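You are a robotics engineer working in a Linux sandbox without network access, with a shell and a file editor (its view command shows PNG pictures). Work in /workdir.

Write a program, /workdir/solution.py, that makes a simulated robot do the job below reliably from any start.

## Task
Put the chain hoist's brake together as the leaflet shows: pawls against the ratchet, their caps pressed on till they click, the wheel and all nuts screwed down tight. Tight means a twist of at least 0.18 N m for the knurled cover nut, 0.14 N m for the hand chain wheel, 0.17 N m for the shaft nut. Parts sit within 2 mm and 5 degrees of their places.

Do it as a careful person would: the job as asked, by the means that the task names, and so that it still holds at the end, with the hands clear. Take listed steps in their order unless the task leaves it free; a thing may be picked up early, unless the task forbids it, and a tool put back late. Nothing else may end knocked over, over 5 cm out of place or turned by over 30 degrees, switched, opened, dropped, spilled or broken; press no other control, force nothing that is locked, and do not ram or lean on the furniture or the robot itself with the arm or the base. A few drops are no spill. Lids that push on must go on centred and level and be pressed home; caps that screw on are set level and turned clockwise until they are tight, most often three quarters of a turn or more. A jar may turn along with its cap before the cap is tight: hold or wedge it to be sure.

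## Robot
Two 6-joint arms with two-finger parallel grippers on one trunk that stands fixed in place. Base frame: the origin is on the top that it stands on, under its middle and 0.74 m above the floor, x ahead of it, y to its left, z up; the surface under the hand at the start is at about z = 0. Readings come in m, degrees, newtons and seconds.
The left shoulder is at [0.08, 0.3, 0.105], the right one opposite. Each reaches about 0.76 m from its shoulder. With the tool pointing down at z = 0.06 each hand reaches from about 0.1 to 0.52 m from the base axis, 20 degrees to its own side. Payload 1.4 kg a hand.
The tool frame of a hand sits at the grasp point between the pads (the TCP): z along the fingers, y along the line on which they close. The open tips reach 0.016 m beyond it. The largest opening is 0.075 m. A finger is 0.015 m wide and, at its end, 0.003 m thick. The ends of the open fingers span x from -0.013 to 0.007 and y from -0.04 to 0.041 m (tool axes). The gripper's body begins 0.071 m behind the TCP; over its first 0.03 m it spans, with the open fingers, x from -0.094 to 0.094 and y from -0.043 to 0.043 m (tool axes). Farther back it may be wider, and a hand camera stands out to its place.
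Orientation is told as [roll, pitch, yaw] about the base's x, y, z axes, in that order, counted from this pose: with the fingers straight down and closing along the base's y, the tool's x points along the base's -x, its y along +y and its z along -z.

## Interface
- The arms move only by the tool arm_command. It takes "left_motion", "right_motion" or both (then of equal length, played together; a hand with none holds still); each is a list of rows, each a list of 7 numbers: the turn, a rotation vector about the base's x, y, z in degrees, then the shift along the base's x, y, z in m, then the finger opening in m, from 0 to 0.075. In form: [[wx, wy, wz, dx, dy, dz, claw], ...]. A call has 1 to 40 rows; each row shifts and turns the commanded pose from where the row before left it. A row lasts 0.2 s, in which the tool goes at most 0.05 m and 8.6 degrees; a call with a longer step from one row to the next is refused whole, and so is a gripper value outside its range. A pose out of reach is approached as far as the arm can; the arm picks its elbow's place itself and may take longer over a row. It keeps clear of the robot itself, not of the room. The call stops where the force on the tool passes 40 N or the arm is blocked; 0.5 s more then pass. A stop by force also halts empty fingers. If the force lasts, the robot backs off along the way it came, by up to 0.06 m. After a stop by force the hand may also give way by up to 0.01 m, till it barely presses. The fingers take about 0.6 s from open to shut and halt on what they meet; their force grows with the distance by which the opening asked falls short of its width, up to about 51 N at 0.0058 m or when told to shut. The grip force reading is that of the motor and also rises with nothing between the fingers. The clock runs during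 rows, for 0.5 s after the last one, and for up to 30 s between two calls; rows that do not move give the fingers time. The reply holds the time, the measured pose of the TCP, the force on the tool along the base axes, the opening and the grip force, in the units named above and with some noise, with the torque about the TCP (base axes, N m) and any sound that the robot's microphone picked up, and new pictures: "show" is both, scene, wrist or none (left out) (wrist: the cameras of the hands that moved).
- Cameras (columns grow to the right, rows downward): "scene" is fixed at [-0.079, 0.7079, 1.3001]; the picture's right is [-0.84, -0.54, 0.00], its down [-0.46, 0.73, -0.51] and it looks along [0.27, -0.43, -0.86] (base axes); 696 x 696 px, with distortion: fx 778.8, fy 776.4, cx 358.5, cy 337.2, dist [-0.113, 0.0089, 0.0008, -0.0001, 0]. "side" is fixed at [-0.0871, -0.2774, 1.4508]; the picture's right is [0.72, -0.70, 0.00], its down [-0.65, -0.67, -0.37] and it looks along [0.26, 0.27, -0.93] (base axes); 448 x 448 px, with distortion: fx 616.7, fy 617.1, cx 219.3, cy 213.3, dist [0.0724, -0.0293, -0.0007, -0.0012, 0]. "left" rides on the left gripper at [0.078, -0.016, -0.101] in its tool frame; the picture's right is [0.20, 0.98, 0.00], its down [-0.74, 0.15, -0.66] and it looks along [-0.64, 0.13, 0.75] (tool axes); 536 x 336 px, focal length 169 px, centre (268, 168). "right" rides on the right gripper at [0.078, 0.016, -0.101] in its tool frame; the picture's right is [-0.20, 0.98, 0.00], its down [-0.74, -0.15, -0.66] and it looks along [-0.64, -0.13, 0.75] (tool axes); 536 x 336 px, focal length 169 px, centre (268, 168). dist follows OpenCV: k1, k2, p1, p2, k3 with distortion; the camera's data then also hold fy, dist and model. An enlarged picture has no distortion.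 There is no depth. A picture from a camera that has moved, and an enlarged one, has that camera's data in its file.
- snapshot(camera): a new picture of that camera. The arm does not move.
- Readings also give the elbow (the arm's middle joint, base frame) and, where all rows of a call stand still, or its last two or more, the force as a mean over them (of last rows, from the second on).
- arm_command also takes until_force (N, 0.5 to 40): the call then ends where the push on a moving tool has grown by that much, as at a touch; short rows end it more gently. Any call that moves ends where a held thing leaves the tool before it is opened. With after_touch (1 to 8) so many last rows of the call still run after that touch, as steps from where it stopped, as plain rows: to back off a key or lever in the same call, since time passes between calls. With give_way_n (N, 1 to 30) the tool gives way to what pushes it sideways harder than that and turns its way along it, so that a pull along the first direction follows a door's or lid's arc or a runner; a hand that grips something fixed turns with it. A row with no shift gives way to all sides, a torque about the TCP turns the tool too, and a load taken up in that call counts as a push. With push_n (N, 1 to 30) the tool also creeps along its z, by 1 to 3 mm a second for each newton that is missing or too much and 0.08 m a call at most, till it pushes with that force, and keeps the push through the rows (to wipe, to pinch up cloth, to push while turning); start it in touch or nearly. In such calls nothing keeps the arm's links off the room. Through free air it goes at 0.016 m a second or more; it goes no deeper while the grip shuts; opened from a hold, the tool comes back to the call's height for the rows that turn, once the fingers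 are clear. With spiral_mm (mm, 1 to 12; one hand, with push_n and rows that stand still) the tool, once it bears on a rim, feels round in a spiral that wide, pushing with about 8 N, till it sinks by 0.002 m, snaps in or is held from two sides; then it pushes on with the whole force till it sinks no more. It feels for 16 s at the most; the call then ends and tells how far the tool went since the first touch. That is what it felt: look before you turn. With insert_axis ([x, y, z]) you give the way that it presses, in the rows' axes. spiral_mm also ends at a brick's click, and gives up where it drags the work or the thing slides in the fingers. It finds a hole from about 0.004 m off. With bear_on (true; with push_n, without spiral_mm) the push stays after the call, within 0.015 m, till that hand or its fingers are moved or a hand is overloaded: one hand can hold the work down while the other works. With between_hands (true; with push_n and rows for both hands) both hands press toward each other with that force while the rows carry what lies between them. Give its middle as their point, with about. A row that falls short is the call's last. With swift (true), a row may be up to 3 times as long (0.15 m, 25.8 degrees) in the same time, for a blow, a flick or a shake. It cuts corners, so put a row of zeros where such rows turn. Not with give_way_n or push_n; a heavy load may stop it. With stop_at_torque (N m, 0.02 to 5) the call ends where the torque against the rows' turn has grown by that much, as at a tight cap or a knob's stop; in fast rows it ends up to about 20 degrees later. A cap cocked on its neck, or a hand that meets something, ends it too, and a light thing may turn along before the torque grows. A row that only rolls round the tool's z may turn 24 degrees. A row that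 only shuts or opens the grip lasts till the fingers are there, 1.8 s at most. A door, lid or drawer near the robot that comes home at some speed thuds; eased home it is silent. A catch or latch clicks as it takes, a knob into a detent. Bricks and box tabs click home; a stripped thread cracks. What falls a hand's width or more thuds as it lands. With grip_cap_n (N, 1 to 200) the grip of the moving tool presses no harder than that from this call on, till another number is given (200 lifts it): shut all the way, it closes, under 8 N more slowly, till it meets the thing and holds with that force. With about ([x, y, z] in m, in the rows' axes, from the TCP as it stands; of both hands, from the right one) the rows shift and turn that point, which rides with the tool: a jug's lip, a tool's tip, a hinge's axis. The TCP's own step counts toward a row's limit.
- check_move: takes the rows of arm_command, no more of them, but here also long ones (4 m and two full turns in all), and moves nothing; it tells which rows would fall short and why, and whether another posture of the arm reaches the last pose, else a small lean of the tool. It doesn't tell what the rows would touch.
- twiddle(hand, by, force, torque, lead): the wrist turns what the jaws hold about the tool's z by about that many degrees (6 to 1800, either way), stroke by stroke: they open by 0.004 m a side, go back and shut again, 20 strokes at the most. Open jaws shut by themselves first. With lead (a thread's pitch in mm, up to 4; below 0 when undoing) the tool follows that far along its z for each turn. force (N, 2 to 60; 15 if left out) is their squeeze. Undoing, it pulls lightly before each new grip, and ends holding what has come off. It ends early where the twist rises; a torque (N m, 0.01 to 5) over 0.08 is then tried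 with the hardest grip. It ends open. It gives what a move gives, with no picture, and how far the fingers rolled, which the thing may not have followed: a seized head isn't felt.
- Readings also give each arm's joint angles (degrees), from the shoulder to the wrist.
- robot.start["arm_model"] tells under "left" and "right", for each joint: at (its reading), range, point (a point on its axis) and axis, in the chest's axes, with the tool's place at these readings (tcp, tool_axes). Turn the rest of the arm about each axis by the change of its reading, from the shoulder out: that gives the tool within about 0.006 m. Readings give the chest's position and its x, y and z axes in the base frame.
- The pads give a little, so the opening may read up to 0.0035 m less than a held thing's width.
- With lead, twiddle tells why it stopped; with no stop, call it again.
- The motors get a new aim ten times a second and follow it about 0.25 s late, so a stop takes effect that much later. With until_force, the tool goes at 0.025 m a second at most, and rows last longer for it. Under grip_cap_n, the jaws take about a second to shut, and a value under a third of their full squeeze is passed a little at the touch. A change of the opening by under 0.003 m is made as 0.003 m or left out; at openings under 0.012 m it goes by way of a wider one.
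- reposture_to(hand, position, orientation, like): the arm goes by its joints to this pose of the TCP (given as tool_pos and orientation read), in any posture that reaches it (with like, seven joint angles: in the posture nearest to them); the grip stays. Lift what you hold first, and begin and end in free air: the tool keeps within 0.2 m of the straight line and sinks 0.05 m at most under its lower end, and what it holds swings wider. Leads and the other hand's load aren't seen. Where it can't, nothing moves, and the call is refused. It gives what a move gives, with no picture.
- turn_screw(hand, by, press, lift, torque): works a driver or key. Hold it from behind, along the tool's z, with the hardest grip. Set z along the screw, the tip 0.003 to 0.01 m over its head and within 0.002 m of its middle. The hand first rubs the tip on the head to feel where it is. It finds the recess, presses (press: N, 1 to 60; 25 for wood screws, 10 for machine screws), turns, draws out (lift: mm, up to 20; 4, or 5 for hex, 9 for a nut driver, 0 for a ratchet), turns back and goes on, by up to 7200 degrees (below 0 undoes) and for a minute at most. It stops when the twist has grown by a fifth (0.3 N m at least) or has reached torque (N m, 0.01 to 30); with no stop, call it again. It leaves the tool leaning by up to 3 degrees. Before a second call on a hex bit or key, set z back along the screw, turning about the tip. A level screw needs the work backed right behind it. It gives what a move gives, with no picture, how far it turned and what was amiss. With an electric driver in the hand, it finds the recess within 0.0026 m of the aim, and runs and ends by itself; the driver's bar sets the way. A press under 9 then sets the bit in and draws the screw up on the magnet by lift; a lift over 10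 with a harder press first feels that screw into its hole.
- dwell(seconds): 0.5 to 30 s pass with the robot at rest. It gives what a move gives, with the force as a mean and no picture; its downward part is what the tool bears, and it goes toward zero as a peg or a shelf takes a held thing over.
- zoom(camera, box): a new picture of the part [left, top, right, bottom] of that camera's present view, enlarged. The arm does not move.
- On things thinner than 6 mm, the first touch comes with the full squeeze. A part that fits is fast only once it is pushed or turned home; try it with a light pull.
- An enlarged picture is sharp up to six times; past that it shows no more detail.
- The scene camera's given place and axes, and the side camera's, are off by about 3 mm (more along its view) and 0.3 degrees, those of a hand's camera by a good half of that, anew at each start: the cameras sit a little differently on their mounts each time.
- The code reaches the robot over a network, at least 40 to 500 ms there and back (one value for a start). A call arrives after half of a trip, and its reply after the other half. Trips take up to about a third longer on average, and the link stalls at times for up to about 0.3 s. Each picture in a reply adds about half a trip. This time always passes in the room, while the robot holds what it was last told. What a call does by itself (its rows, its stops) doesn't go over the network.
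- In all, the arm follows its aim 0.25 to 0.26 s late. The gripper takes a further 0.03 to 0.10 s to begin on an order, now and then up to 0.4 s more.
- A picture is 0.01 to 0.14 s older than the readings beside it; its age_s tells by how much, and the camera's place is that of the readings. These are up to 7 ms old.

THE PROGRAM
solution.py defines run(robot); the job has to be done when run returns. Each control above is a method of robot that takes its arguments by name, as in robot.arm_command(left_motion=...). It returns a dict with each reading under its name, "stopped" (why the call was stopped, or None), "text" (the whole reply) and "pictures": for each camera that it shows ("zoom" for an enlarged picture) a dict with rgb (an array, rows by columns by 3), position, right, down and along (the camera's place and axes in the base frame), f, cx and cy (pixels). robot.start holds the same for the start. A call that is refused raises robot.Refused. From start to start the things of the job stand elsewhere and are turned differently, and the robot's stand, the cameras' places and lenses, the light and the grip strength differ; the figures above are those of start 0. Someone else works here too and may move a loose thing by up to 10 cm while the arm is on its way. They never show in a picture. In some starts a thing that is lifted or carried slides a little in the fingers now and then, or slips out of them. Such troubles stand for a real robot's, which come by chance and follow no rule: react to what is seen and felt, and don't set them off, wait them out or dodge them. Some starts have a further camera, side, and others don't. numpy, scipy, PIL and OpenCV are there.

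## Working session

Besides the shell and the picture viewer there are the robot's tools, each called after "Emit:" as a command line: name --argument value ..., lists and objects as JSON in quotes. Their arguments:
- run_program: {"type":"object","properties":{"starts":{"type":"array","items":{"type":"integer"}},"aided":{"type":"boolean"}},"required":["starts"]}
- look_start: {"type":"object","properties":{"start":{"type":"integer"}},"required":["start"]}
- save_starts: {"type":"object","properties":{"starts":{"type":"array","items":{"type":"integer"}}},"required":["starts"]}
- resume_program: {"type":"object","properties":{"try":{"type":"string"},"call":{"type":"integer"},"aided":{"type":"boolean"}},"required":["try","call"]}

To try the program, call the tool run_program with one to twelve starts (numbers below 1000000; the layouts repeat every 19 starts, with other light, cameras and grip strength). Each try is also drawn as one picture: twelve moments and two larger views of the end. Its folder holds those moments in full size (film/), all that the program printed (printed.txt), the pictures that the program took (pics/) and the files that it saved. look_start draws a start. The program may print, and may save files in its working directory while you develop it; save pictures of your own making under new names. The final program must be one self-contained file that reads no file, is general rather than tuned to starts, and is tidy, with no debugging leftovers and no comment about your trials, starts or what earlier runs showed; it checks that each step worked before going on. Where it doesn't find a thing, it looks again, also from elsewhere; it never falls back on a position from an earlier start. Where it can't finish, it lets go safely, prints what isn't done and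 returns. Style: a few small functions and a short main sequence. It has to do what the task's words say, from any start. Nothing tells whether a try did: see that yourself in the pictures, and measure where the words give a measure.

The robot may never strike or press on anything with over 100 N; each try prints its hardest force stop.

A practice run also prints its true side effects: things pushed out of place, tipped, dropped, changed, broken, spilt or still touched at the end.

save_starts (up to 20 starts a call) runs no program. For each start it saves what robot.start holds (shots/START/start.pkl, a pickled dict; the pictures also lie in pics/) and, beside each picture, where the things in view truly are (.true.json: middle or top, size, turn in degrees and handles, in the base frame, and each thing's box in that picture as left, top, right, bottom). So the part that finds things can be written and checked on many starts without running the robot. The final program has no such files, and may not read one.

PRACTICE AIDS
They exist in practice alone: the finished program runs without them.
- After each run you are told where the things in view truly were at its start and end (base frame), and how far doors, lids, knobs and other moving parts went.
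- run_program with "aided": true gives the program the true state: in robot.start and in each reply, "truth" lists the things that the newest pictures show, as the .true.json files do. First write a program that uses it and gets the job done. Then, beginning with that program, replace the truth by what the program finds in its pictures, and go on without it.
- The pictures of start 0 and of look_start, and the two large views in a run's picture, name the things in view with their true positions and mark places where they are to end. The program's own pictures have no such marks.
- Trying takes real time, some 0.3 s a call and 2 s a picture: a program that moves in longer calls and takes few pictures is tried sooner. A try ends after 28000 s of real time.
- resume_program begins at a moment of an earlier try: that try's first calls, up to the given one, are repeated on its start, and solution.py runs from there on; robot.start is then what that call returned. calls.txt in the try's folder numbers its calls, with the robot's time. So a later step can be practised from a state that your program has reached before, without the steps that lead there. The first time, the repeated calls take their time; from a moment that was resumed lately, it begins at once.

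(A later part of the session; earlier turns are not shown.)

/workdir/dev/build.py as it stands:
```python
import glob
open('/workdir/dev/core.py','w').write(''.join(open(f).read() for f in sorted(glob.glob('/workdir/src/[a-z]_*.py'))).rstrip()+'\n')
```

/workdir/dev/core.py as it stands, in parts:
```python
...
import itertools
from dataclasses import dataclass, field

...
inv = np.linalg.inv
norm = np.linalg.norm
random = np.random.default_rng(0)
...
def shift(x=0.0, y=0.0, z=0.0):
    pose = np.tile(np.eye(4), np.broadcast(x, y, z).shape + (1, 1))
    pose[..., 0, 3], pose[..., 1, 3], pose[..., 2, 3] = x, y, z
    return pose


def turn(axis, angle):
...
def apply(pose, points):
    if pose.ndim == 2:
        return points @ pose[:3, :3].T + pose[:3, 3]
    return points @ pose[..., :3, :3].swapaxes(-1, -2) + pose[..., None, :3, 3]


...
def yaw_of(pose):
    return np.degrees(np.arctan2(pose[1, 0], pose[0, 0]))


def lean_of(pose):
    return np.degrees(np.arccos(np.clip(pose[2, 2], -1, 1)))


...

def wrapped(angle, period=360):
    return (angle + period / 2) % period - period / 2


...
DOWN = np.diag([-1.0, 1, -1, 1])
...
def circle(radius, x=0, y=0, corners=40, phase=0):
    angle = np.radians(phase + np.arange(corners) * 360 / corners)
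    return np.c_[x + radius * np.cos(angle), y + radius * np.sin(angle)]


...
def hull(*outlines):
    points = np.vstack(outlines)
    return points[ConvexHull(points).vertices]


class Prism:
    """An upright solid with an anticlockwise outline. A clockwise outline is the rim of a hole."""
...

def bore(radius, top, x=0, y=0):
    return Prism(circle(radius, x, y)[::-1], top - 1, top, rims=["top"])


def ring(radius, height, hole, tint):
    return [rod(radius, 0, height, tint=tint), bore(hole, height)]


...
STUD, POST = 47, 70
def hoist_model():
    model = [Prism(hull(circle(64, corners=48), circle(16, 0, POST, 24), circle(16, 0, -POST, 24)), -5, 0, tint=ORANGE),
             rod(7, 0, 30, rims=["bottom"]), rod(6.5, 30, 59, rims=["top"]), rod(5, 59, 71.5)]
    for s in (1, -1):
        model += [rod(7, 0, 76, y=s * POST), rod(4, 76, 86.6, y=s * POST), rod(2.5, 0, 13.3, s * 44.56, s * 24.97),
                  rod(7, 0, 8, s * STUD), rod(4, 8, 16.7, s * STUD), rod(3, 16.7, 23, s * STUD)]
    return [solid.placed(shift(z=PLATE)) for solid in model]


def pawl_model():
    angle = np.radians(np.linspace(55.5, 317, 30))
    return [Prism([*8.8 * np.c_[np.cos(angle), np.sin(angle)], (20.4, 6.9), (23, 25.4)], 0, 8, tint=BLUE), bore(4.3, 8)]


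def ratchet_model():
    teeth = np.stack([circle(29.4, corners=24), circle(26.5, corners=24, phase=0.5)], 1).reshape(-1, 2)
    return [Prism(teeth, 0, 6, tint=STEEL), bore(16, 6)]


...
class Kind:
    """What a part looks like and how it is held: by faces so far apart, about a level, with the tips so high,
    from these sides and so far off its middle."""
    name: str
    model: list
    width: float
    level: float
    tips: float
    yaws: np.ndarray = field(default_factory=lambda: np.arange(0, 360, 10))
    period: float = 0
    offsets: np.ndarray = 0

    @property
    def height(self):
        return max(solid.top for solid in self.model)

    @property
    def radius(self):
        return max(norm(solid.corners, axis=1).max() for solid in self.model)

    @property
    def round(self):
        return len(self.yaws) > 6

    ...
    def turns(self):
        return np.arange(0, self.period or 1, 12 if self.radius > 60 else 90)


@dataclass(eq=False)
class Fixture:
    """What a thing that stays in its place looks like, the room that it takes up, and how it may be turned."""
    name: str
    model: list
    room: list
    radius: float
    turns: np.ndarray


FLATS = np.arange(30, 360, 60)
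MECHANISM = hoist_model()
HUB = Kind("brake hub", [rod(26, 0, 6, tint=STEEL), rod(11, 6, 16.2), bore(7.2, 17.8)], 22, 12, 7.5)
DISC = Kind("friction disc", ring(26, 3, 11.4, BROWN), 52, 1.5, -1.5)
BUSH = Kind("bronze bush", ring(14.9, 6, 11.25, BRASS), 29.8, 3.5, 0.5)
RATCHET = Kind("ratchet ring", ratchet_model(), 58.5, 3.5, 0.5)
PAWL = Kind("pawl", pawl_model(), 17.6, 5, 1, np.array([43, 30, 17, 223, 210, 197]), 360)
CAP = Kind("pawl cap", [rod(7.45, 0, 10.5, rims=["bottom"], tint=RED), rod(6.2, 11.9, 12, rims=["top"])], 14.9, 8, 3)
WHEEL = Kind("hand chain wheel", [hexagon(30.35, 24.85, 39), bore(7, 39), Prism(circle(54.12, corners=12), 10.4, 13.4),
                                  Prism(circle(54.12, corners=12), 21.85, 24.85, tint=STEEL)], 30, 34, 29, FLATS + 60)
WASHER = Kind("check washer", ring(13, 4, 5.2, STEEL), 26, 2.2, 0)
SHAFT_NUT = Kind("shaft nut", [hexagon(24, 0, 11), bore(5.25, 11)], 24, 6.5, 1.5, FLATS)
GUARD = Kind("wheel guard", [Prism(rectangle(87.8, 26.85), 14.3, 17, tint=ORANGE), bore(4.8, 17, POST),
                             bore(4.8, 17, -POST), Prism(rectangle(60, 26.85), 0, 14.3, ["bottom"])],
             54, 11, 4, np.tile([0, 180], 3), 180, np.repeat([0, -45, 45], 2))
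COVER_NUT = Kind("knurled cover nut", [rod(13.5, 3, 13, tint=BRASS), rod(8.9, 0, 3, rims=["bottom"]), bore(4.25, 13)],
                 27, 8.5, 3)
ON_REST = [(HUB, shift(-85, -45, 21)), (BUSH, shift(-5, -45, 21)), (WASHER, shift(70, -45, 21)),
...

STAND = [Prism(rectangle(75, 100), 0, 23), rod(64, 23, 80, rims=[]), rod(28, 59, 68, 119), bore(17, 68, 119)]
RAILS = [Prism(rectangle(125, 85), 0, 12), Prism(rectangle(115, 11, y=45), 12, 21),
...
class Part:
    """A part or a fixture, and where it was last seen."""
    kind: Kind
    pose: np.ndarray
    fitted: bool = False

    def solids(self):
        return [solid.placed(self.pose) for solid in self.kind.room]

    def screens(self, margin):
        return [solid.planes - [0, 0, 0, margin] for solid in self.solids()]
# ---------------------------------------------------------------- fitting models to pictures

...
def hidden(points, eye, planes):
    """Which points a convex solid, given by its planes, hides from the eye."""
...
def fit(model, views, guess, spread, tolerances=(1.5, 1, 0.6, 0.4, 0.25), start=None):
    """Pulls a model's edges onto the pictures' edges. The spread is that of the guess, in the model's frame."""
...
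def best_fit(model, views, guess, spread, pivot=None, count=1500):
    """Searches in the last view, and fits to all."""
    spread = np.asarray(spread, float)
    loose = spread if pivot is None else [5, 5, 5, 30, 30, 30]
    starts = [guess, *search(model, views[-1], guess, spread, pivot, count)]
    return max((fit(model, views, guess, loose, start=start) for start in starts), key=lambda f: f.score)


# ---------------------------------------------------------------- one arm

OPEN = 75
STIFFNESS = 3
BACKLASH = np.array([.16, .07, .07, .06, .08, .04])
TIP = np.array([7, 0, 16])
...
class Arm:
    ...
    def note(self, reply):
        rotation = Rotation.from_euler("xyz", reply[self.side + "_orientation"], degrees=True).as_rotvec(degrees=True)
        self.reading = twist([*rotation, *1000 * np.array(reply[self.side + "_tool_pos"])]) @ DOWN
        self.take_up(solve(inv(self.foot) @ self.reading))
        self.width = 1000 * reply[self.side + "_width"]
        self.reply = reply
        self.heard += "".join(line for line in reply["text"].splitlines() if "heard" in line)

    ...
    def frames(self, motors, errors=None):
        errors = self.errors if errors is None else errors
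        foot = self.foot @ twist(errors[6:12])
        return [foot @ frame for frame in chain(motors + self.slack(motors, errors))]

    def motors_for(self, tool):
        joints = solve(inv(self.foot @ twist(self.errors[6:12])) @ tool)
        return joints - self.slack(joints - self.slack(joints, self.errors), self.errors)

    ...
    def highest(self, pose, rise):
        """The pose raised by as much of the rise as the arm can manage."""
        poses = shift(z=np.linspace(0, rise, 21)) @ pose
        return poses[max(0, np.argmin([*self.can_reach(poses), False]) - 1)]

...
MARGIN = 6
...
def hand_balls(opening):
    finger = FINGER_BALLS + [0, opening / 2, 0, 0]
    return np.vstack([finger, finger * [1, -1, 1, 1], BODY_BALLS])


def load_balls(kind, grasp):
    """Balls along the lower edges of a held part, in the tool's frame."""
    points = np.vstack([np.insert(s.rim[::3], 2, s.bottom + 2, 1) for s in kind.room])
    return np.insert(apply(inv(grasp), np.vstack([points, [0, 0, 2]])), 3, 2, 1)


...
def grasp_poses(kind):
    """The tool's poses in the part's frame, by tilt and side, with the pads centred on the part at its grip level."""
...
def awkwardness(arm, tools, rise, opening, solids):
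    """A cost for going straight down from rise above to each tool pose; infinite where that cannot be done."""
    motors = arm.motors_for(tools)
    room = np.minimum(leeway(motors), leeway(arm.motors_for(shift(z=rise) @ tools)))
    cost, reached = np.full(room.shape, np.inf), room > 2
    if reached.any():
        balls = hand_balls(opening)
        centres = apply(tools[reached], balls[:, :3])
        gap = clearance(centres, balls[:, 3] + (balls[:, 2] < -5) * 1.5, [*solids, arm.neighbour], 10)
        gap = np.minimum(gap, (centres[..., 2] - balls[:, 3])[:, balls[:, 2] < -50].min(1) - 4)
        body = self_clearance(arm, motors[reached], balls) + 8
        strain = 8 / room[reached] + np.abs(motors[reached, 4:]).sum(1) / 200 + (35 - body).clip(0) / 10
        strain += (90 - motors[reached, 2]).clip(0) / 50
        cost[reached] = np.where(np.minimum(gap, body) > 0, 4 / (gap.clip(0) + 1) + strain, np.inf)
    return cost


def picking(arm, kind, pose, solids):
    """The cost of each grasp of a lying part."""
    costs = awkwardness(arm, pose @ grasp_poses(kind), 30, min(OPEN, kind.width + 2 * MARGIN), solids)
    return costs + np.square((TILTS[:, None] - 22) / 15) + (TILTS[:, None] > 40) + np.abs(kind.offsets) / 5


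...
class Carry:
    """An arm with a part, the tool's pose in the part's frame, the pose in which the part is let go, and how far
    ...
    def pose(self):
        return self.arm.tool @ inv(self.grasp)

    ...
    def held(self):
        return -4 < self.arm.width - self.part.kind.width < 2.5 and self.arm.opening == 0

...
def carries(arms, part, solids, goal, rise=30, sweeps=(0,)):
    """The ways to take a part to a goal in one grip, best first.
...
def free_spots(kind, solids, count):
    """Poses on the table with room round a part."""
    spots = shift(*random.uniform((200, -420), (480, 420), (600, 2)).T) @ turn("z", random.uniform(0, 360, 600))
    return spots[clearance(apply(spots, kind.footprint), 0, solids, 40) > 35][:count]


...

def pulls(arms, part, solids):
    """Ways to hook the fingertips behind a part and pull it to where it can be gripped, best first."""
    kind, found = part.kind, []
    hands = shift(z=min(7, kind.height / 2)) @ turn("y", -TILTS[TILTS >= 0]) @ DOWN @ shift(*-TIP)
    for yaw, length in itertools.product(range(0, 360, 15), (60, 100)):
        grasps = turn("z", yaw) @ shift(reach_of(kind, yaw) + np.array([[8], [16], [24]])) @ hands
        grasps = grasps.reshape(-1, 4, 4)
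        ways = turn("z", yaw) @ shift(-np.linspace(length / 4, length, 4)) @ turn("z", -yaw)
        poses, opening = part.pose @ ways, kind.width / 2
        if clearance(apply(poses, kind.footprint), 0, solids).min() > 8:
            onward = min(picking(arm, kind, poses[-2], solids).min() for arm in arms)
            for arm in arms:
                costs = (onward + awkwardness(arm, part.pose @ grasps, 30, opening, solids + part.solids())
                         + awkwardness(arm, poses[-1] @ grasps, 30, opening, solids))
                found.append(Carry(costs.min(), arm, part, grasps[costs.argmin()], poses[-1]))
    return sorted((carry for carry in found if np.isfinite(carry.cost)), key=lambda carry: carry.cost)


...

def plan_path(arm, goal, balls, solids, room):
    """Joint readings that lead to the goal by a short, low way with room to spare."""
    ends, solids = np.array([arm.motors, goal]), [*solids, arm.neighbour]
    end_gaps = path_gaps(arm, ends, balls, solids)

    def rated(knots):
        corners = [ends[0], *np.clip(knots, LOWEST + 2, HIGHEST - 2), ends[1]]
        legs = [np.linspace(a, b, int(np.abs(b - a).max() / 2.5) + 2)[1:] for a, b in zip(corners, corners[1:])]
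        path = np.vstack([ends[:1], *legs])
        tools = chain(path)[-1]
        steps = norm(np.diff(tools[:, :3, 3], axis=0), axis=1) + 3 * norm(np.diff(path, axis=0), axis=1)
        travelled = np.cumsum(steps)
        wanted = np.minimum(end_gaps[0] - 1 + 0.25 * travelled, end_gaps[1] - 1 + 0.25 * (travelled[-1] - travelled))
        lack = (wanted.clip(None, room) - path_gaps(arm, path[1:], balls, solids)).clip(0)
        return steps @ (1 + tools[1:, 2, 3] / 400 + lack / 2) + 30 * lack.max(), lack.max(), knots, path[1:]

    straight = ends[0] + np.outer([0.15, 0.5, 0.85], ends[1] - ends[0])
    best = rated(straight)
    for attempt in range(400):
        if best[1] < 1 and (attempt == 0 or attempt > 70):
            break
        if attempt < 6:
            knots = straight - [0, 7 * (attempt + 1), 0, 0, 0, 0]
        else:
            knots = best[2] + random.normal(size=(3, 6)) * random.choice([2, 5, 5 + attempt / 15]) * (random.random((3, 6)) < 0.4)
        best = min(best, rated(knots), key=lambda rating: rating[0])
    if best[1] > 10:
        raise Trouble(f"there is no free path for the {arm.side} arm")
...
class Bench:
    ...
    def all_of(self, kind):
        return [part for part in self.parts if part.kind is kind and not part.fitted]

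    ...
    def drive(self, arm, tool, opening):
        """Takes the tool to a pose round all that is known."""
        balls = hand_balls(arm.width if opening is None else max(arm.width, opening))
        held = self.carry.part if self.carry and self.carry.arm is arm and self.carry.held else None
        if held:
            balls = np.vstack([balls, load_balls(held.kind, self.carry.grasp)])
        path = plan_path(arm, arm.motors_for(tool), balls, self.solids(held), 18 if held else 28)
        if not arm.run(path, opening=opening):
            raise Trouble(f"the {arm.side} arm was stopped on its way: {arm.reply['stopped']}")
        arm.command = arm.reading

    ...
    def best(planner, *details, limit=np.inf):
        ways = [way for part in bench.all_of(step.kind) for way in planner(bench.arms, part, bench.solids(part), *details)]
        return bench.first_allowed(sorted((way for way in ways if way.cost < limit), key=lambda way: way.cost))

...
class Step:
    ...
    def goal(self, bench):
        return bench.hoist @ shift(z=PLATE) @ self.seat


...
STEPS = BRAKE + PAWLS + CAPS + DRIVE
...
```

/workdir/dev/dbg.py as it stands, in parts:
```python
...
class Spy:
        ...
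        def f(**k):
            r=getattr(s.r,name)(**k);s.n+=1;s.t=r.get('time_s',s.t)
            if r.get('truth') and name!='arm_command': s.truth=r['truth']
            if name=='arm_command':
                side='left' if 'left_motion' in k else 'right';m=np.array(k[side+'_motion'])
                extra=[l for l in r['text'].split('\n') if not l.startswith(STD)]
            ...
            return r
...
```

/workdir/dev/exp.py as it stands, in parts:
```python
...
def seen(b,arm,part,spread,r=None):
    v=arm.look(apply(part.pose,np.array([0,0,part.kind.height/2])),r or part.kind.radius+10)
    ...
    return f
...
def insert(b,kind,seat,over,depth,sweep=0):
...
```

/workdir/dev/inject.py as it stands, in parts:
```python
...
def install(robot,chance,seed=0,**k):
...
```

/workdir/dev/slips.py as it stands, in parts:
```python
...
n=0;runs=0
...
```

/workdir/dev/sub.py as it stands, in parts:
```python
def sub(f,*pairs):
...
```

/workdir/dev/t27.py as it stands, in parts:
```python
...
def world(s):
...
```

Emit:
run_program --starts '[0,1,4,8,10,13]' --aided true

```text
start 0: the program ran to its end; ended at 532 s after 401 calls; force stops 0; side effects: none; picture: runs/038_start0/film.png
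truly, at the start (base frame, m): brake hub middle [0.356, 0.449, 0.03], turned -123.0 degrees; friction disc middle [0.433, 0.403, 0.023], turned -123.0 degrees; friction disc middle [0.387, 0.331, 0.023], turned -123.0 degrees; bronze bush middle [0.313, 0.382, 0.024], turned -123.0 degrees; ratchet ring middle [0.338, 0.256, 0.024], turned -123.0 degrees; check washer middle [0.272, 0.32, 0.023], turned -123.0 degrees; pawl middle [0.218, -0.125, 0.004], turned -79.0 degrees; pawl middle [0.311, -0.098, 0.004], turned -75.0 degrees; wheel guard middle [0.45, -0.26, 0.009], turned 173.0 degrees; pawl cap middle [0.317, -0.181, 0.006], turned -78.0 degrees; knurled cover nut middle [0.382, -0.164, 0.007], turned -86.0 degrees; pawl cap middle [0.127, -0.219, 0.006], turned 119.0 degrees; knurled cover nut middle [0.279, -0.396, 0.007], turned 31.0 degrees; hand chain wheel middle [0.499, -0.104, 0.02], turned -2.0 degrees; shaft nut middle [0.1, -0.002, 0.006], turned -113.0 degrees; brake parts rest middle [0.348, 0.354, 0.011], turned -123.0 degrees
truly, at the end (base frame, m): 
brake hub from [397. 356.  93.] off 81 tilt 14 [0.011, 0.042]
friction disc from [442. 393.  48.] off 13 tilt 0 [0.021, 0.024]
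bronze bush from [388. 154. 174.] off 61 tilt 0 [0.0, 0.006]
ratchet ring from [354. 134. 209.] off 39 tilt 27 [-0.003, 0.034]
friction disc from [391. 124. 195.] unseen
pawl from [ 302. -109.   28.] unseen
pawl from [ 209. -130.   28.] unseen
pawl cap from [ 352. -167.   80.] unseen
pawl cap from [ 129. -238.   11.] unseen
hand chain wheel from [455. -31. 157.] unseen
check washer from [335. 235. 128.] unseen
shaft nut from [131.   2.  45.] unseen
wheel guard from [ 452. -133.  131.] unseen
knurled cover nut from [ 383. -180.   17.] unseen
knurled cover nut from [ 322. -318.   74.] unseen

start 1: the program ran to its end; ended at 562 s after 419 calls; force stops 0; side effects: none; picture: runs/038_start1/film.png
truly, at the start (base frame, m): brake hub middle [0.187, 0.467, 0.03], turned -81.0 degrees; friction disc middle [0.276, 0.485, 0.023], turned -81.0 degrees; friction disc middle [0.29, 0.4, 0.023], turned -81.0 degrees; bronze bush middle [0.201, 0.389, 0.024], turned -81.0 degrees; ratchet ring middle [0.305, 0.313, 0.024], turned -81.0 degrees; check washer middle [0.213, 0.315, 0.023], turned -81.0 degrees; pawl middle [0.215, 0.072, 0.004], turned -118.0 degrees; pawl middle [0.21, -0.046, 0.004], turned -68.0 degrees; wheel guard middle [0.57, -0.104, 0.009], turned -80.0 degrees; pawl cap middle [0.165, -0.077, 0.006], turned 2.0 degrees; knurled cover nut middle [0.276, -0.206, 0.007], turned 167.0 degrees; pawl cap middle [0.195, -0.188, 0.006], turned 109.0 degrees; knurled cover nut middle [0.366, -0.233, 0.007], turned -144.0 degrees; hand chain wheel middle [0.347, -0.082, 0.02], turned -99.0 degrees; shaft nut middle [0.23, 0.197, 0.006], turned -146.0 degrees; brake parts rest middle [0.246, 0.391, 0.011], turned -81.0 degrees
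truly, at the end (base frame, m): brake hub middle [0.304, 0.319, 0.036], turned -145.0 degrees; friction disc middle [0.385, 0.34, 0.002], turned -106.0 degrees; friction disc middle [0.372, 0.381, 0.003], turned -88.0 degrees; bronze bush middle [0.247, 0.34, 0.015], turned -109.0 degrees; ratchet ring middle [0.305, 0.313, 0.024], turned -80.0 degrees; check washer middle [0.238, 0.3, 0.014], turned -68.0 degrees; pawl middle [0.215, 0.072, 0.004], turned -115.0 degrees; pawl middle [0.257, 0.044, 0.004], turned -50.0 degrees; wheel guard middle [0.45, 0.026, 0.02], turned -101.0 degrees; pawl cap middle [0.534, -0.234, 0.006], turned 111.0 degrees; knurled cover nut middle [0.285, -0.044, 0.007], turned 41.0 degrees; pawl cap middle [0.246, -0.165, 0.007], turned 49.0 degrees; knurled cover nut middle [0.429, -0.276, 0.007], turned -141.0 degrees; hand chain wheel middle [0.354, -0.014, 0.02], turned -88.0 degrees; shaft nut middle [0.265, 0.205, 0.006], turned -103.0 degrees; chalk flask middle [0.1, -0.88, 0.051], turned -90.0 degrees
brake hub from [328. 284. 170.] off 42 tilt 0 [0.027, 0.045]
friction disc from [382. 289. 198.] off 51 tilt 0 [0.0, 0.003]
bronze bush from [275. 324. 133.] off 32 tilt 0 [0.012, 0.018]
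ratchet ring from [301. 314.  71.] off 4 tilt 0 [0.021, 0.027]
friction disc from [351. 342. 141.] off 45 tilt 4 [0.0, 0.007]
pawl from [208.  89.  27.] off 19 tilt 0 [0.0, 0.008]
pawl from [263.  93. 112.] off 49 tilt 0 [0.0, 0.008]
pawl cap from [297.  29. 164.] off 74 tilt 90 [-0.001, 0.016]
pawl cap from [263. -96.  90.] off 71 tilt 86 [-0.003, 0.018]
hand chain wheel from [348. -13. 151.] off 7 tilt 0 [0.0, 0.039]
check washer from [266. 289. 119.] off 30 tilt 0 [0.012, 0.016]
shaft nut from [278. 212.  86.] off 14 tilt 0 [0.0, 0.011]
wheel guard from [419.  88. 160.] off 70 tilt 28 [0.0, 0.04]
knurled cover nut from [345. -41. 128.] off 60 tilt 0 [0.0, 0.013]
knurled cover nut from [ 364. -213.   50.] off 91 tilt 0 [0.0, 0.013]

start 4: the program ran to its end; ended at 504 s after 365 calls; force stops 0; side effects: none; picture: runs/038_start4/film.png
truly, at the start (base frame, m): brake hub middle [0.168, 0.175, 0.03], turned -65.0 degrees; friction disc middle [0.248, 0.217, 0.023], turned -65.0 degrees; friction disc middle [0.285, 0.139, 0.023], turned -65.0 degrees; bronze bush middle [0.202, 0.103, 0.024], turned -65.0 degrees; ratchet ring middle [0.323, 0.059, 0.024], turned -65.0 degrees; check washer middle [0.235, 0.035, 0.023], turned -65.0 degrees; pawl middle [0.252, -0.279, 0.004], turned -109.0 degrees; pawl middle [0.227, -0.337, 0.004], turned -84.0 degrees; wheel guard middle [0.421, -0.551, 0.009], turned 92.0 degrees; pawl cap middle [0.25, -0.399, 0.006], turned -159.0 degrees; knurled cover nut middle [0.344, -0.429, 0.007], turned 25.0 degrees; pawl cap middle [0.224, -0.501, 0.006], turned -177.0 degrees; knurled cover nut middle [0.208, -0.446, 0.007], turned -33.0 degrees; hand chain wheel middle [0.437, -0.338, 0.02],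 turned -91.0 degrees; shaft nut middle [0.153, -0.224, 0.006], turned -151.0 degrees; brake parts rest middle [0.245, 0.118, 0.011], turned -65.0 degrees
truly, at the end (base frame, m): 
brake hub from [289. 108. 142.] off 57 tilt 14 [0.012, 0.042]
friction disc from [284. 138.  72.] off 13 tilt 9 [0.019, 0.031]
bronze bush from [241.  63.  79.] off 56 tilt 0 [0.021, 0.027]
ratchet ring from [335.  -3. 173.] unseen
friction disc from [269. 168.  82.] unseen
pawl from [ 209. -329.   49.] unseen
pawl from [ 300. -173.  136.] unseen
pawl cap from [ 328. -409.   89.] unseen
pawl cap from [ 308. -232.  115.] unseen
hand chain wheel from [ 431. -342.    0.] unseen
check washer from [283. -37. 143.] unseen
shaft nut from [ 312. -169.  182.] unseen
wheel guard from [ 416. -432.  119.] unseen
knurled cover nut from [ 395. -229.  163.] unseen
knurled cover nut from [ 222. -428.   55.] unseen

start 8: the program ran to its end; ended at 567 s after 407 calls; force stops 0; side effects: none; picture: runs/038_start8/film.png
truly, at the start (base frame, m): brake hub middle [0.248, 0.286, 0.03], turned -73.0 degrees; friction disc middle [0.333, 0.316, 0.023], turned -73.0 degrees; friction disc middle [0.359, 0.234, 0.023], turned -73.0 degrees; bronze bush middle [0.272, 0.21, 0.024], turned -73.0 degrees; ratchet ring middle [0.386, 0.149, 0.024], turned -73.0 degrees; check washer middle [0.295, 0.138, 0.023], turned -73.0 degrees; pawl middle [0.282, -0.266, 0.004], turned -79.0 degrees; pawl middle [0.212, -0.298, 0.004], turned -122.0 degrees; wheel guard middle [0.512, -0.542, 0.009], turned -49.0 degrees; pawl cap middle [0.198, -0.378, 0.006], turned 35.0 degrees; knurled cover nut middle [0.314, -0.35, 0.007], turned 78.0 degrees; pawl cap middle [0.236, -0.422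, 0.006], turned -2.0 degrees; knurled cover nut middle [0.244, -0.516, 0.007], turned -9.0 degrees; hand chain wheel middle [0.429, -0.266, 0.02], turned 155.0 degrees; shaft nut middle [0.173, -0.204, 0.006], turned 132.0 degrees; brake parts rest middle [0.317, 0.218, 0.011], turned -73.0 degrees
truly, at the end (base frame, m): brake hub middle [0.34, 0.117, 0.021], turned -65.0 degrees; friction disc middle [0.366, 0.219, 0.023], turned -90.0 degrees; friction disc middle [0.423, 0.087, 0.002], turned -101.0 degrees; bronze bush middle [0.294, 0.151, 0.027], turned -74.0 degrees; ratchet ring middle [0.418, 0.077, 0.006], turned -84.0 degrees; check washer middle [0.295, 0.138, 0.023], turned -73.0 degrees; pawl middle [0.303, -0.254, 0.004], turned -82.0 degrees; pawl middle [0.213, -0.297, 0.004], turned -127.0 degrees; wheel guard middle [0.508, -0.521, 0.009], turned -49.0 degrees; pawl cap middle [0.281, -0.259, 0.007], turned 129.0 degrees; knurled cover nut middle [0.354, -0.248, 0.007], turned -79.0 degrees; pawl cap middle [0.295, -0.393, 0.007], turned -58.0 degrees; knurled cover nut middle [0.251, -0.508, 0.007], turned -6.0 degrees; hand chain wheel middle [0.425, -0.295, 0.02], turned 160.0 degrees; shaft nut middle [0.173, -0.203, 0.006], turned 132.0 degrees
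brake hub from [372.  75. 168.] off 51 tilt 16 [0.01, 0.045]
friction disc from [409.  41. 162.] off 56 tilt 14 [-0.002, 0.018]
bronze bush from [318. 108. 128.] off 50 tilt 12 [0.02, 0.033]
ratchet ring from [408.  63. 140.] off 17 tilt 0 [0.003, 0.009]
friction disc from [376. 168.  98.] off 52 tilt 0 [0.021, 0.024]
pawl from [ 289. -270.   99.] off 22 tilt 0 [0.0, 0.008]
pawl from [ 245. -256.   79.] off 52 tilt 0 [0.0, 0.008]
pawl cap from [ 335. -360.   89.] off 52 tilt 90 [-0.003, 0.018]
pawl cap from [ 287. -247.   92.] off 13 tilt 90 [-0.001, 0.016]
hand chain wheel from [ 417. -219.  189.] off 77 tilt 0 [0.0, 0.039]
check washer from [291. 141.  72.] off 5 tilt 0 [0.021, 0.025]
shaft nut from [ 213. -186.   83.] off 43 tilt 0 [0.0, 0.011]
wheel guard from [ 512. -453.   58.] off 68 tilt 0 [0.0, 0.017]
knurled cover nut from [ 282. -456.   58.] off 61 tilt 0 [0.0, 0.013]
knurled cover nut from [ 342. -277.  122.] off 31 tilt 180 [0.0, 0.013]

start 10: the program ran to its end; ended at 542 s after 369 calls; force stops 0; side effects: hb wheel on the floor; picture: runs/038_start10/film.png
truly, at the start (base frame, m): brake hub middle [0.45, 0.483, 0.03], turned -126.0 degrees; friction disc middle [0.525, 0.433, 0.023], turned -126.0 degrees; friction disc middle [0.474, 0.363, 0.023], turned -126.0 degrees; bronze bush middle [0.403, 0.419, 0.024], turned -126.0 degrees; ratchet ring middle [0.422, 0.291, 0.024], turned -126.0 degrees; check washer middle [0.359, 0.358, 0.023], turned -126.0 degrees; pawl middle [0.182, 0.178, 0.004], turned -102.0 degrees; pawl middle [0.241, 0.008, 0.004], turned -149.0 degrees; wheel guard middle [0.241, -0.272, 0.009], turned -44.0 degrees; pawl cap middle [0.16, -0.023, 0.006], turned -137.0 degrees; knurled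 cover nut middle [0.125, -0.054, 0.007], turned -151.0 degrees; pawl cap middle [0.065, -0.106, 0.006], turned -124.0 degrees; knurled cover nut middle [0.139, -0.157, 0.007], turned 143.0 degrees; hand chain wheel middle [0.27, -0.098, 0.02], turned -138.0 degrees; shaft nut middle [0.239, 0.223, 0.006], turned 158.0 degrees; brake parts rest middle [0.437, 0.388, 0.011], turned -126.0 degrees
truly, at the end (base frame, m): brake hub middle [0.452, 0.449, 0.026], turned -133.0 degrees; friction disc middle [0.492, 0.269, 0.002], turned -167.0 degrees; friction disc middle [0.474, 0.364, 0.023], turned -125.0 degrees; bronze bush middle [0.403, 0.42, 0.024], turned -126.0 degrees; ratchet ring middle [0.36, 0.284, 0.013], turned -27.0 degrees; check washer middle [0.276, 0.269, 0.002], turned 136.0 degrees; pawl middle [0.307, 0.249, 0.004], turned -29.0 degrees; pawl middle [0.208, 0.027, 0.004], turned -152.0 degrees; wheel guard middle [0.274, -0.087, 0.009], turned -32.0 degrees; pawl cap middle [0.355, -0.209, 0.007], turned -104.0 degrees; knurled cover nut middle [0.179, -0.015, 0.007], turned 150.0 degrees; pawl cap middle [0.002, -0.09, 0.006], turned -125.0 degrees; knurled cover nut middle [0.155, -0.031, 0.007], turned -109.0 degrees; shaft nut middle [0.274, 0.19, 0.006], turned -47.0 degrees; tool holder leaflet middle [-0.255, -0.65, 0.133], turned -135.0 degrees; brake parts rest middle [0.437, 0.388, 0.011], turned -126.0 degrees
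brake hub from [441. 396.  96.] off 54 tilt 13 [0.011, 0.042]
friction disc from [466. 333. 112.] off 32 tilt 0 [0.021, 0.024]
bronze bush from [398. 397. 109.] off 23 tilt 0 [0.021, 0.027]
ratchet ring from [381. 206. 225.] off 81 tilt 158 [-0.002, 0.029]
friction disc from [431. 242. 187.] off 67 tilt 0 [0.0, 0.003]
pawl from [176.  74.  76.] off 57 tilt 0 [0.0, 0.008]
pawl from [325. 170. 119.] off 81 tilt 0 [0.0, 0.008]
pawl cap from [368.  50. 156.] off 225 tilt 90 [-0.003, 0.018]
pawl cap from [  63. -106.   13.] off 63 tilt 0 [0.0, 0.012]
hand chain wheel from [311.   1. 186.] off 361 tilt 0 [-0.74, -0.701]
check washer from [367. 158. 180.] off 143 tilt 0 [0.0, 0.004]
shaft nut from [338. 149. 178.] off 76 tilt 0 [0.0, 0.011]
wheel guard from [320. -39. 134.] off 67 tilt 0 [0.0, 0.017]
knurled cover nut from [214. -25.  77.] off 36 tilt 0 [0.0, 0.013]
knurled cover nut from [213. -45.  99.] off 59 tilt 180 [0.0, 0.013]

start 13: the program ran to its end; ended at 506 s after 364 calls; force stops 0; side effects: none; picture: runs/038_start13/film.png
truly, at the start (base frame, m): brake hub middle [0.223, 0.337, 0.03], turned -68.0 degrees; friction disc middle [0.306, 0.373, 0.023], turned -68.0 degrees; friction disc middle [0.338, 0.293, 0.023], turned -68.0 degrees; bronze bush middle [0.253, 0.262, 0.024], turned -68.0 degrees; ratchet ring middle [0.371, 0.21, 0.024], turned -68.0 degrees; check washer middle [0.281, 0.193, 0.023], turned -68.0 degrees; pawl middle [0.18, -0.086, 0.004], turned -80.0 degrees; pawl middle [0.086, -0.156, 0.004], turned -61.0 degrees; wheel guard middle [0.458, -0.176, 0.009], turned 100.0 degrees; pawl cap middle [0.18, -0.141, 0.006], turned 50.0 degrees; knurled cover nut middle [0.252, -0.269, 0.007], turned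 -146.0 degrees; pawl cap middle [0.195, -0.416, 0.006], turned -77.0 degrees; knurled cover nut middle [0.321, -0.311, 0.007], turned 102.0 degrees; hand chain wheel middle [0.305, -0.178, 0.02], turned -94.0 degrees; shaft nut middle [0.123, -0.024, 0.006], turned -83.0 degrees; brake parts rest middle [0.297, 0.274, 0.011], turned -68.0 degrees
truly, at the end (base frame, m): brake hub middle [0.31, 0.2, 0.027], turned -144.0 degrees; friction disc middle [0.349, 0.131, 0.006], turned -127.0 degrees; friction disc middle [0.344, 0.272, 0.023], turned -69.0 degrees; bronze bush middle [0.324, 0.132, 0.003], turned -26.0 degrees; ratchet ring middle [0.37, 0.21, 0.024], turned -68.0 degrees; check washer middle [0.287, 0.195, 0.023], turned -70.0 degrees; pawl middle [0.181, -0.011, 0.004], turned 170.0 degrees; pawl middle [0.116, -0.099, 0.004], turned -78.0 degrees; wheel guard middle [0.434, -0.128, 0.021], turned 75.0 degrees; pawl cap middle [0.24, -0.124, 0.006], turned 59.0 degrees; knurled cover nut middle [0.282, -0.126, 0.007], turned -108.0 degrees; pawl cap middle [0.222, -0.434, 0.006], turned -164.0 degrees; knurled cover nut middle [0.33, -0.197, 0.032], turned 140.0 degrees; hand chain wheel middle [0.361, -0.18, 0.02], turned -62.0 degrees; shaft nut middle [0.094, 0.038, 0.012], turned -132.0 degrees; chalk flask middle [0.05, -1.03, 0.051], turned -90.0 degrees
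brake hub from [304. 142. 171.] off 58 tilt 16 [0.01, 0.045]
friction disc from [349. 214. 111.] off 58 tilt 0 [0.021, 0.024]
bronze bush from [318.  80. 189.] off 52 tilt 0 [0.0, 0.006]
ratchet ring from [369. 209.  52.] off 1 tilt 0 [0.021, 0.027]
friction disc from [314. 149. 154.] off 39 tilt 9 [-0.002, 0.013]
pawl from [239. -53. 160.] off 72 tilt 180 [0.0, 0.008]
pawl from [137. -71.  98.] off 35 tilt 0 [0.0, 0.008]
pawl cap from [236. -84. 134.] off 40 tilt 0 [0.0, 0.012]
pawl cap from [ 224. -410.   67.] off 24 tilt 180 [0.0, 0.012]
hand chain wheel from [ 301. -134.  172.] off 75 tilt 0 [0.0, 0.039]
check washer from [280. 196.  73.] off 7 tilt 16 [0.017, 0.028]
shaft nut from [269.  -4. 178.] off 180 tilt 90 [0.0, 0.024]
wheel guard from [386. -91. 140.] off 61 tilt 29 [0.0, 0.041]
knurled cover nut from [292. -81. 191.] off 46 tilt 0 [0.0, 0.013]
knurled cover nut from [ 335. -168.  134.] off 30 tilt 0 [0.025, 0.038]
```

```bash
cd /workdir; cp -r src /tmp/src_037
cat > /tmp/e.py <<'E'
import sys;sys.path.insert(0,'/workdir/dev')
from sub import sub
sub('a_geom.py','from dataclasses import dataclass, field','from dataclasses import dataclass, field, replace',
'return np.degrees(np.arccos(np.clip(pose[2, 2], -1, 1)))','return np.degrees(np.arccos(np.clip(pose[..., 2, 2], -1, 1)))',
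'''def wrapped(angle, period=360):
    return (angle + period / 2) % period - period / 2
''','''def turned_like(pose, other):
    """The pose, turned about its own z to match the other."""
    return pose @ turn("z", yaw_of(inv(pose) @ other))
''')
sub('b_models.py','''def bore(radius, top, x=0, y=0):
    return Prism(circle(radius, x, y)[::-1], top - 1, top, rims=["top"])
''','''def bore(radius, bottom, top, x=0):
    return Prism(circle(radius, x)[::-1], bottom, top)
''','bore(hole, height)','bore(hole, 0, height)','bore(4.3, 8)','bore(4.3, 0, 8)','bore(16, 6)','bore(16, 0, 6)','bore(7.2, 17.8)','bore(7.2, 0, 17.8)',
'bore(7, 39)','bore(7, 25, 39)','bore(5.25, 11)], 24, 6.5, 1.5, FLATS)','bore(5.25, 0, 11)], 24, 6.5, 1.5, FLATS, falls=(0, 90))',
'bore(4.8, 17, POST)','bore(4.8, 14.3, 17, POST)','bore(4.8, 17, -POST)','bore(4.8, 14.3, 17, -POST)','bore(4.25, 13)','bore(4.25, 0, 13)','bore(17, 68, 119)','bore(17, 59, 68, 119)',
'27, 8.5, 3)','27, 8.5, 3, falls=(0, 90, 180))','29.8, 3.5, 0.5)','29.8, 3.5, 0.5, falls=(0, 90))','58.5, 3.5, 0.5)','58.5, 3.5, 0.5, falls=(0, 90, 180))',
'210, 197]), 360)','210, 197]), 360, falls=(0, 180))',
'''rims=["top"])], 14.9, 8, 3)''','''rims=["top"]),
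                        bore(3.1, 0, 7)], 14.9, 8, 3, falls=(0, 90, 180))''',
'''    from these sides and so far off its middle."""''','''    from these sides and so far off its middle. After a fall it may lie tipped by one of the falls."""''',
'''    offsets: np.ndarray = 0
''','''    offsets: np.ndarray = 0
    falls: tuple = (0,)
''',
'''        return np.arange(0, self.period or 1, 12 if self.radius > 60 else 90)
''','''        return np.arange(0, self.period or 1, 12 if self.radius > 60 else 90)

    @property
    def stances(self):
        """The ways in which it may lie on a place."""
        poses = np.array([turn("z", yaw) @ turn("y", fall) @ shift(z=-self.height / 2) for fall in self.falls
                          for yaw in range(0, self.period or (360 if fall == 90 else 1), 30)])
        return shift(z=-self.lowest(poses)) @ poses

    def bounds(self, pose):
        return apply(pose, np.vstack([self.footprint, self.footprint + [0, 0, self.height]]))

    def lowest(self, pose):
        return self.bounds(pose)[..., 2].min(-1)

    def place(self, pose):
        """The place under its middle on which it lies."""
        return shift(*apply(pose, np.array([0, 0, self.height / 2]))[:2], self.lowest(pose))
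''',
'''    """A part or a fixture, and where it was last seen."""''','''    """A part or a fixture, and where it was last seen. One that has gone astray may lean, and on anything."""''',
'''    fitted: bool = False

    def solids(self):
''','''    fitted: bool = False
    astray: bool = False

    def solids(self):
        if lean_of(self.pose) > 5:
            points = self.kind.bounds(self.pose)
            return [Prism(hull(points[:, :2]), points[:, 2].min(), points[:, 2].max())]
''')
sub('c_vision.py','''    return max((fit(model, views, guess, loose, start=start) for start in starts), key=lambda f: f.score)
''','''    return max((fit(model, views, guess, loose, start=start) for start in starts), key=lambda f: f.score)


def fallen_fit(kind, view, place, doubt):
    """The best fit of a part that may lie about a place in any way."""
    spread = [12, 12, 20, doubt, doubt, doubt]
    return max((best_fit(kind.model, [view], place @ stance, spread) for stance in kind.stances), key=lambda f: f.score)
''')
sub('d_arm.py','''        self.reply = reply
''','''        self.squeeze, self.reply = reply[self.side + "_finger_force"], reply
''')
sub('e_plan.py','''        return -4 < self.arm.width - self.part.kind.width < 2.5 and self.arm.opening == 0''',
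'''        return -4 < self.arm.width - self.part.kind.width < 3.5 and self.arm.opening == 0 and self.arm.squeeze > 10''',
'''        gap = np.minimum(gap, (centres[..., 2] - balls[:, 3])[:, balls[:, 2] < -50].min(1) - 4)
''','''        heights = centres[..., 2] - balls[:, 3]
        gap = np.minimum(gap, heights[:, balls[:, 2] < -50].min(1) - 4) * (heights.min(1) > -0.5)
''',
'''    """The cost of each grasp of a lying part."""
    costs = awkwardness(arm, pose @ grasp_poses(kind), 30, min(OPEN, kind.width + 2 * MARGIN), solids)
''','''    """The cost of each grasp of a lying part. The fingertips may touch what it lies on."""
    tools = shift(z=max(0, 2.5 - kind.tips)) @ pose @ grasp_poses(kind)
    costs = awkwardness(arm, tools, 30, min(OPEN, kind.width + 2 * MARGIN), solids)
''',
'''def pulls(arms''','''def turnovers(arms, part, solids):
    """Ways to grip a part that lies on its side or back and to let it go more upright, best first."""
    kind, place, found = part.kind, part.kind.place(part.pose), []
    x, y, z = (part.pose @ turn("z", kind.yaws if kind.period else np.arange(0, 360, 10)))[:, :3, 1].T
    middle = (inv(place) @ part.pose @ shift(z=kind.height / 2))[2, 3]
    yaws = np.unique(np.degrees(np.arctan2(-x, y))[np.abs(z) < np.abs(z).min() + 0.15].round(-1))
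    tools = place @ grasp_poses(replace(kind, yaws=yaws, level=middle + 2, tips=max(1, middle - 5), offsets=0))
    spots, drops = free_spots(kind, solids, 30)[:, None, None], np.array([[1], [10], [20]])
    for arm in arms:
        taking = awkwardness(arm, tools, 30, min(OPEN, kind.width + 2 * MARGIN), solids)
        for tilt, yaw in [(t, k) for t, row in enumerate(taking) for k in row.argsort()[:2] if np.isfinite(row[k])]:
            grasp = inv(part.pose) @ tools[tilt, yaw]
            ends = turn("y", np.arange(-70, 56, 5)) @ DOWN @ inv(grasp)
            ends = ends[lean_of(ends).argsort()[:8]]
            goals = spots @ shift(z=drops - kind.lowest(ends)) @ ends
            costs = awkwardness(arm, goals @ grasp, 25, kind.width + MARGIN, solids) + lean_of(ends) / 3 + drops / 5
            found.append(Carry(taking[tilt, yaw] + costs.min(), arm, part, grasp, goals.reshape(-1, 4, 4)[costs.argmin()]))
    return sorted((carry for carry in found if np.isfinite(carry.cost)), key=lambda carry: carry.cost)


def viewpoints(arms, middle, radius, solids):
    """Arms and tool poses for a close look at what lies round a point, clearest first and a little shuffled."""
    tools = shift(*middle) @ turn("z", np.arange(0, 360, 20)[:, None, None]) @ turn("y", [[-5], [-20], [-35]]) @ DOWN
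    tools, found = (shift(z=np.array([55, 90, 140])) @ tools).reshape(-1, 4, 4), []
    ring = np.insert(circle(radius, *middle[:2], corners=12), 2, middle[2], 1)
    screens = [solid.planes for solid in solids if solid.top > middle[2]]
    for arm in arms:
        for cost, tool in zip(awkwardness(arm, shift(z=-15) @ tools, 15, OPEN, solids), tools):
            if np.isfinite(cost):
                eye = (tool @ arm.mount)[:3, 3]
                covered = np.any([hidden(ring, eye, planes) for planes in screens], 0).mean()
                found.append((cost + 10 * covered + norm(eye - middle) / 40 + 1.5 * random.random(), arm, tool))
    return [view[1:] for view in sorted(found, key=lambda view: view[0])]


def pulls(arms''',
'''        return steps @ (1 + tools[1:, 2, 3] / 400 + lack / 2)''','''        return steps @ (1 + tools[1:, 2, 3] / (100 if laden else 400) + lack * (1 if laden else 0.5))''',
'def plan_path(arm, goal, balls, solids, room):','def plan_path(arm, goal, balls, solids, laden):',
'''    """Joint readings that lead to the goal by a short, low way with room to spare."""
    ends, solids = np.array([arm.motors, goal]), [*solids, arm.neighbour]''','''    """Joint readings that lead to the goal by a short way with room to spare. A load is kept low."""
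    ends, solids, room = np.array([arm.motors, goal]), [*solids, arm.neighbour], 18 if laden else 28''',
'''        if best[1] < 1 and (attempt == 0 or attempt > 70):''','''        if best[1] < 1 and (attempt > 250 if laden else attempt == 0 or attempt > 70):''')
sub('f_bench.py','18 if held else 28)','held is not None)')
E
python3 /tmp/e.py; grep -n "wrapped" src/*.py; python3 dev/build.py; cd dev; cat > t31.py <<'E'
from t27 import *
import core
for s in (0,4,8):
    b=world(s)
    for st in STEPS:
        P=b.all_of(st.kind);goal=st.goal(b)
        w=sorted([c for p in P for c in carries(b.arms,p,b.solids(p),goal,st.rise,st.sweeps)],key=lambda c:c.cost)
        if w and st in (STEPS[0],STEPS[3],STEPS[7],STEPS[9],STEPS[13]):
            c=w[0];a=c.arm;a.motors=a.motors_for(shift(z=30)@c.part.pose@c.grasp);t=time.time()
            balls=np.vstack([hand_balls(st.kind.width),load_balls(st.kind,c.grasp)])
            p=plan_path(a,a.motors_for(a.highest(c.tool(st.clear),11)),balls,b.solids(c.part),True)
            X=(a.frames(p)[-1]@inv(c.grasp))[:,:3,3];d=np.cumsum(np.r_[0,norm(np.diff(X,axis=0),axis=1)])
            print(s,st.kind.name[:8],round(time.time()-t,1),round(d[-1]),np.interp(np.arange(0,d[-1],40),d,X[:,2]).round().astype(int))
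        (w[0].part if w else P[0]).pose=goal;(w[0].part if w else P[0]).fitted=True
E
OMP_NUM_THREADS=1 python3 t31.py
```

```text
0 brake hu 1.2 471 [ 49  45  55  65  76  86 102 126 151 178 188 177]
0 ratchet  1.2 286 [ 63  96 130 166 188 203 193 171]
0 pawl cap 1.3 312 [ 38  64  71  79 103 128 153 135]
0 hand cha 1.4 286 [ 42  70  98 130 163 173 186 171]
0 knurled  1.3 369 [ 48  85 121 154 174 193 206 205 205 190]
4 brake hu 1.1 417 [ 62  80  97 116 135 152 169 185 200 199 177]
4 ratchet  1.2 288 [ 59  80 117 153 189 192 189 172]
4 pawl cap 1.3 442 [ 35  48  61  59  56  67  85 102 118 135 136 120]
4 hand cha 1.3 325 [ 47  85 123 160 190 192 195 198 172]
4 knurled  1.3 421 [ 36  51  66  95 128 160 186 197 208 210 193]
8 brake hu 1.4 475 [ 52  53  61  65  78 101 124 148 174 201 205 186]
8 ratchet  1.3 314 [ 58  87 121 154 185 192 195 187]
8 pawl cap 1.2 397 [ 34  51  67  83  99 111 122 131 139 130]
8 hand cha 1.3 321 [ 48  88 127 166 189 209 207 197 168]
8 knurled  1.4 588 [ 35  50  65  77  88  99 109 121 139 157 175 193 210 202 191]
```

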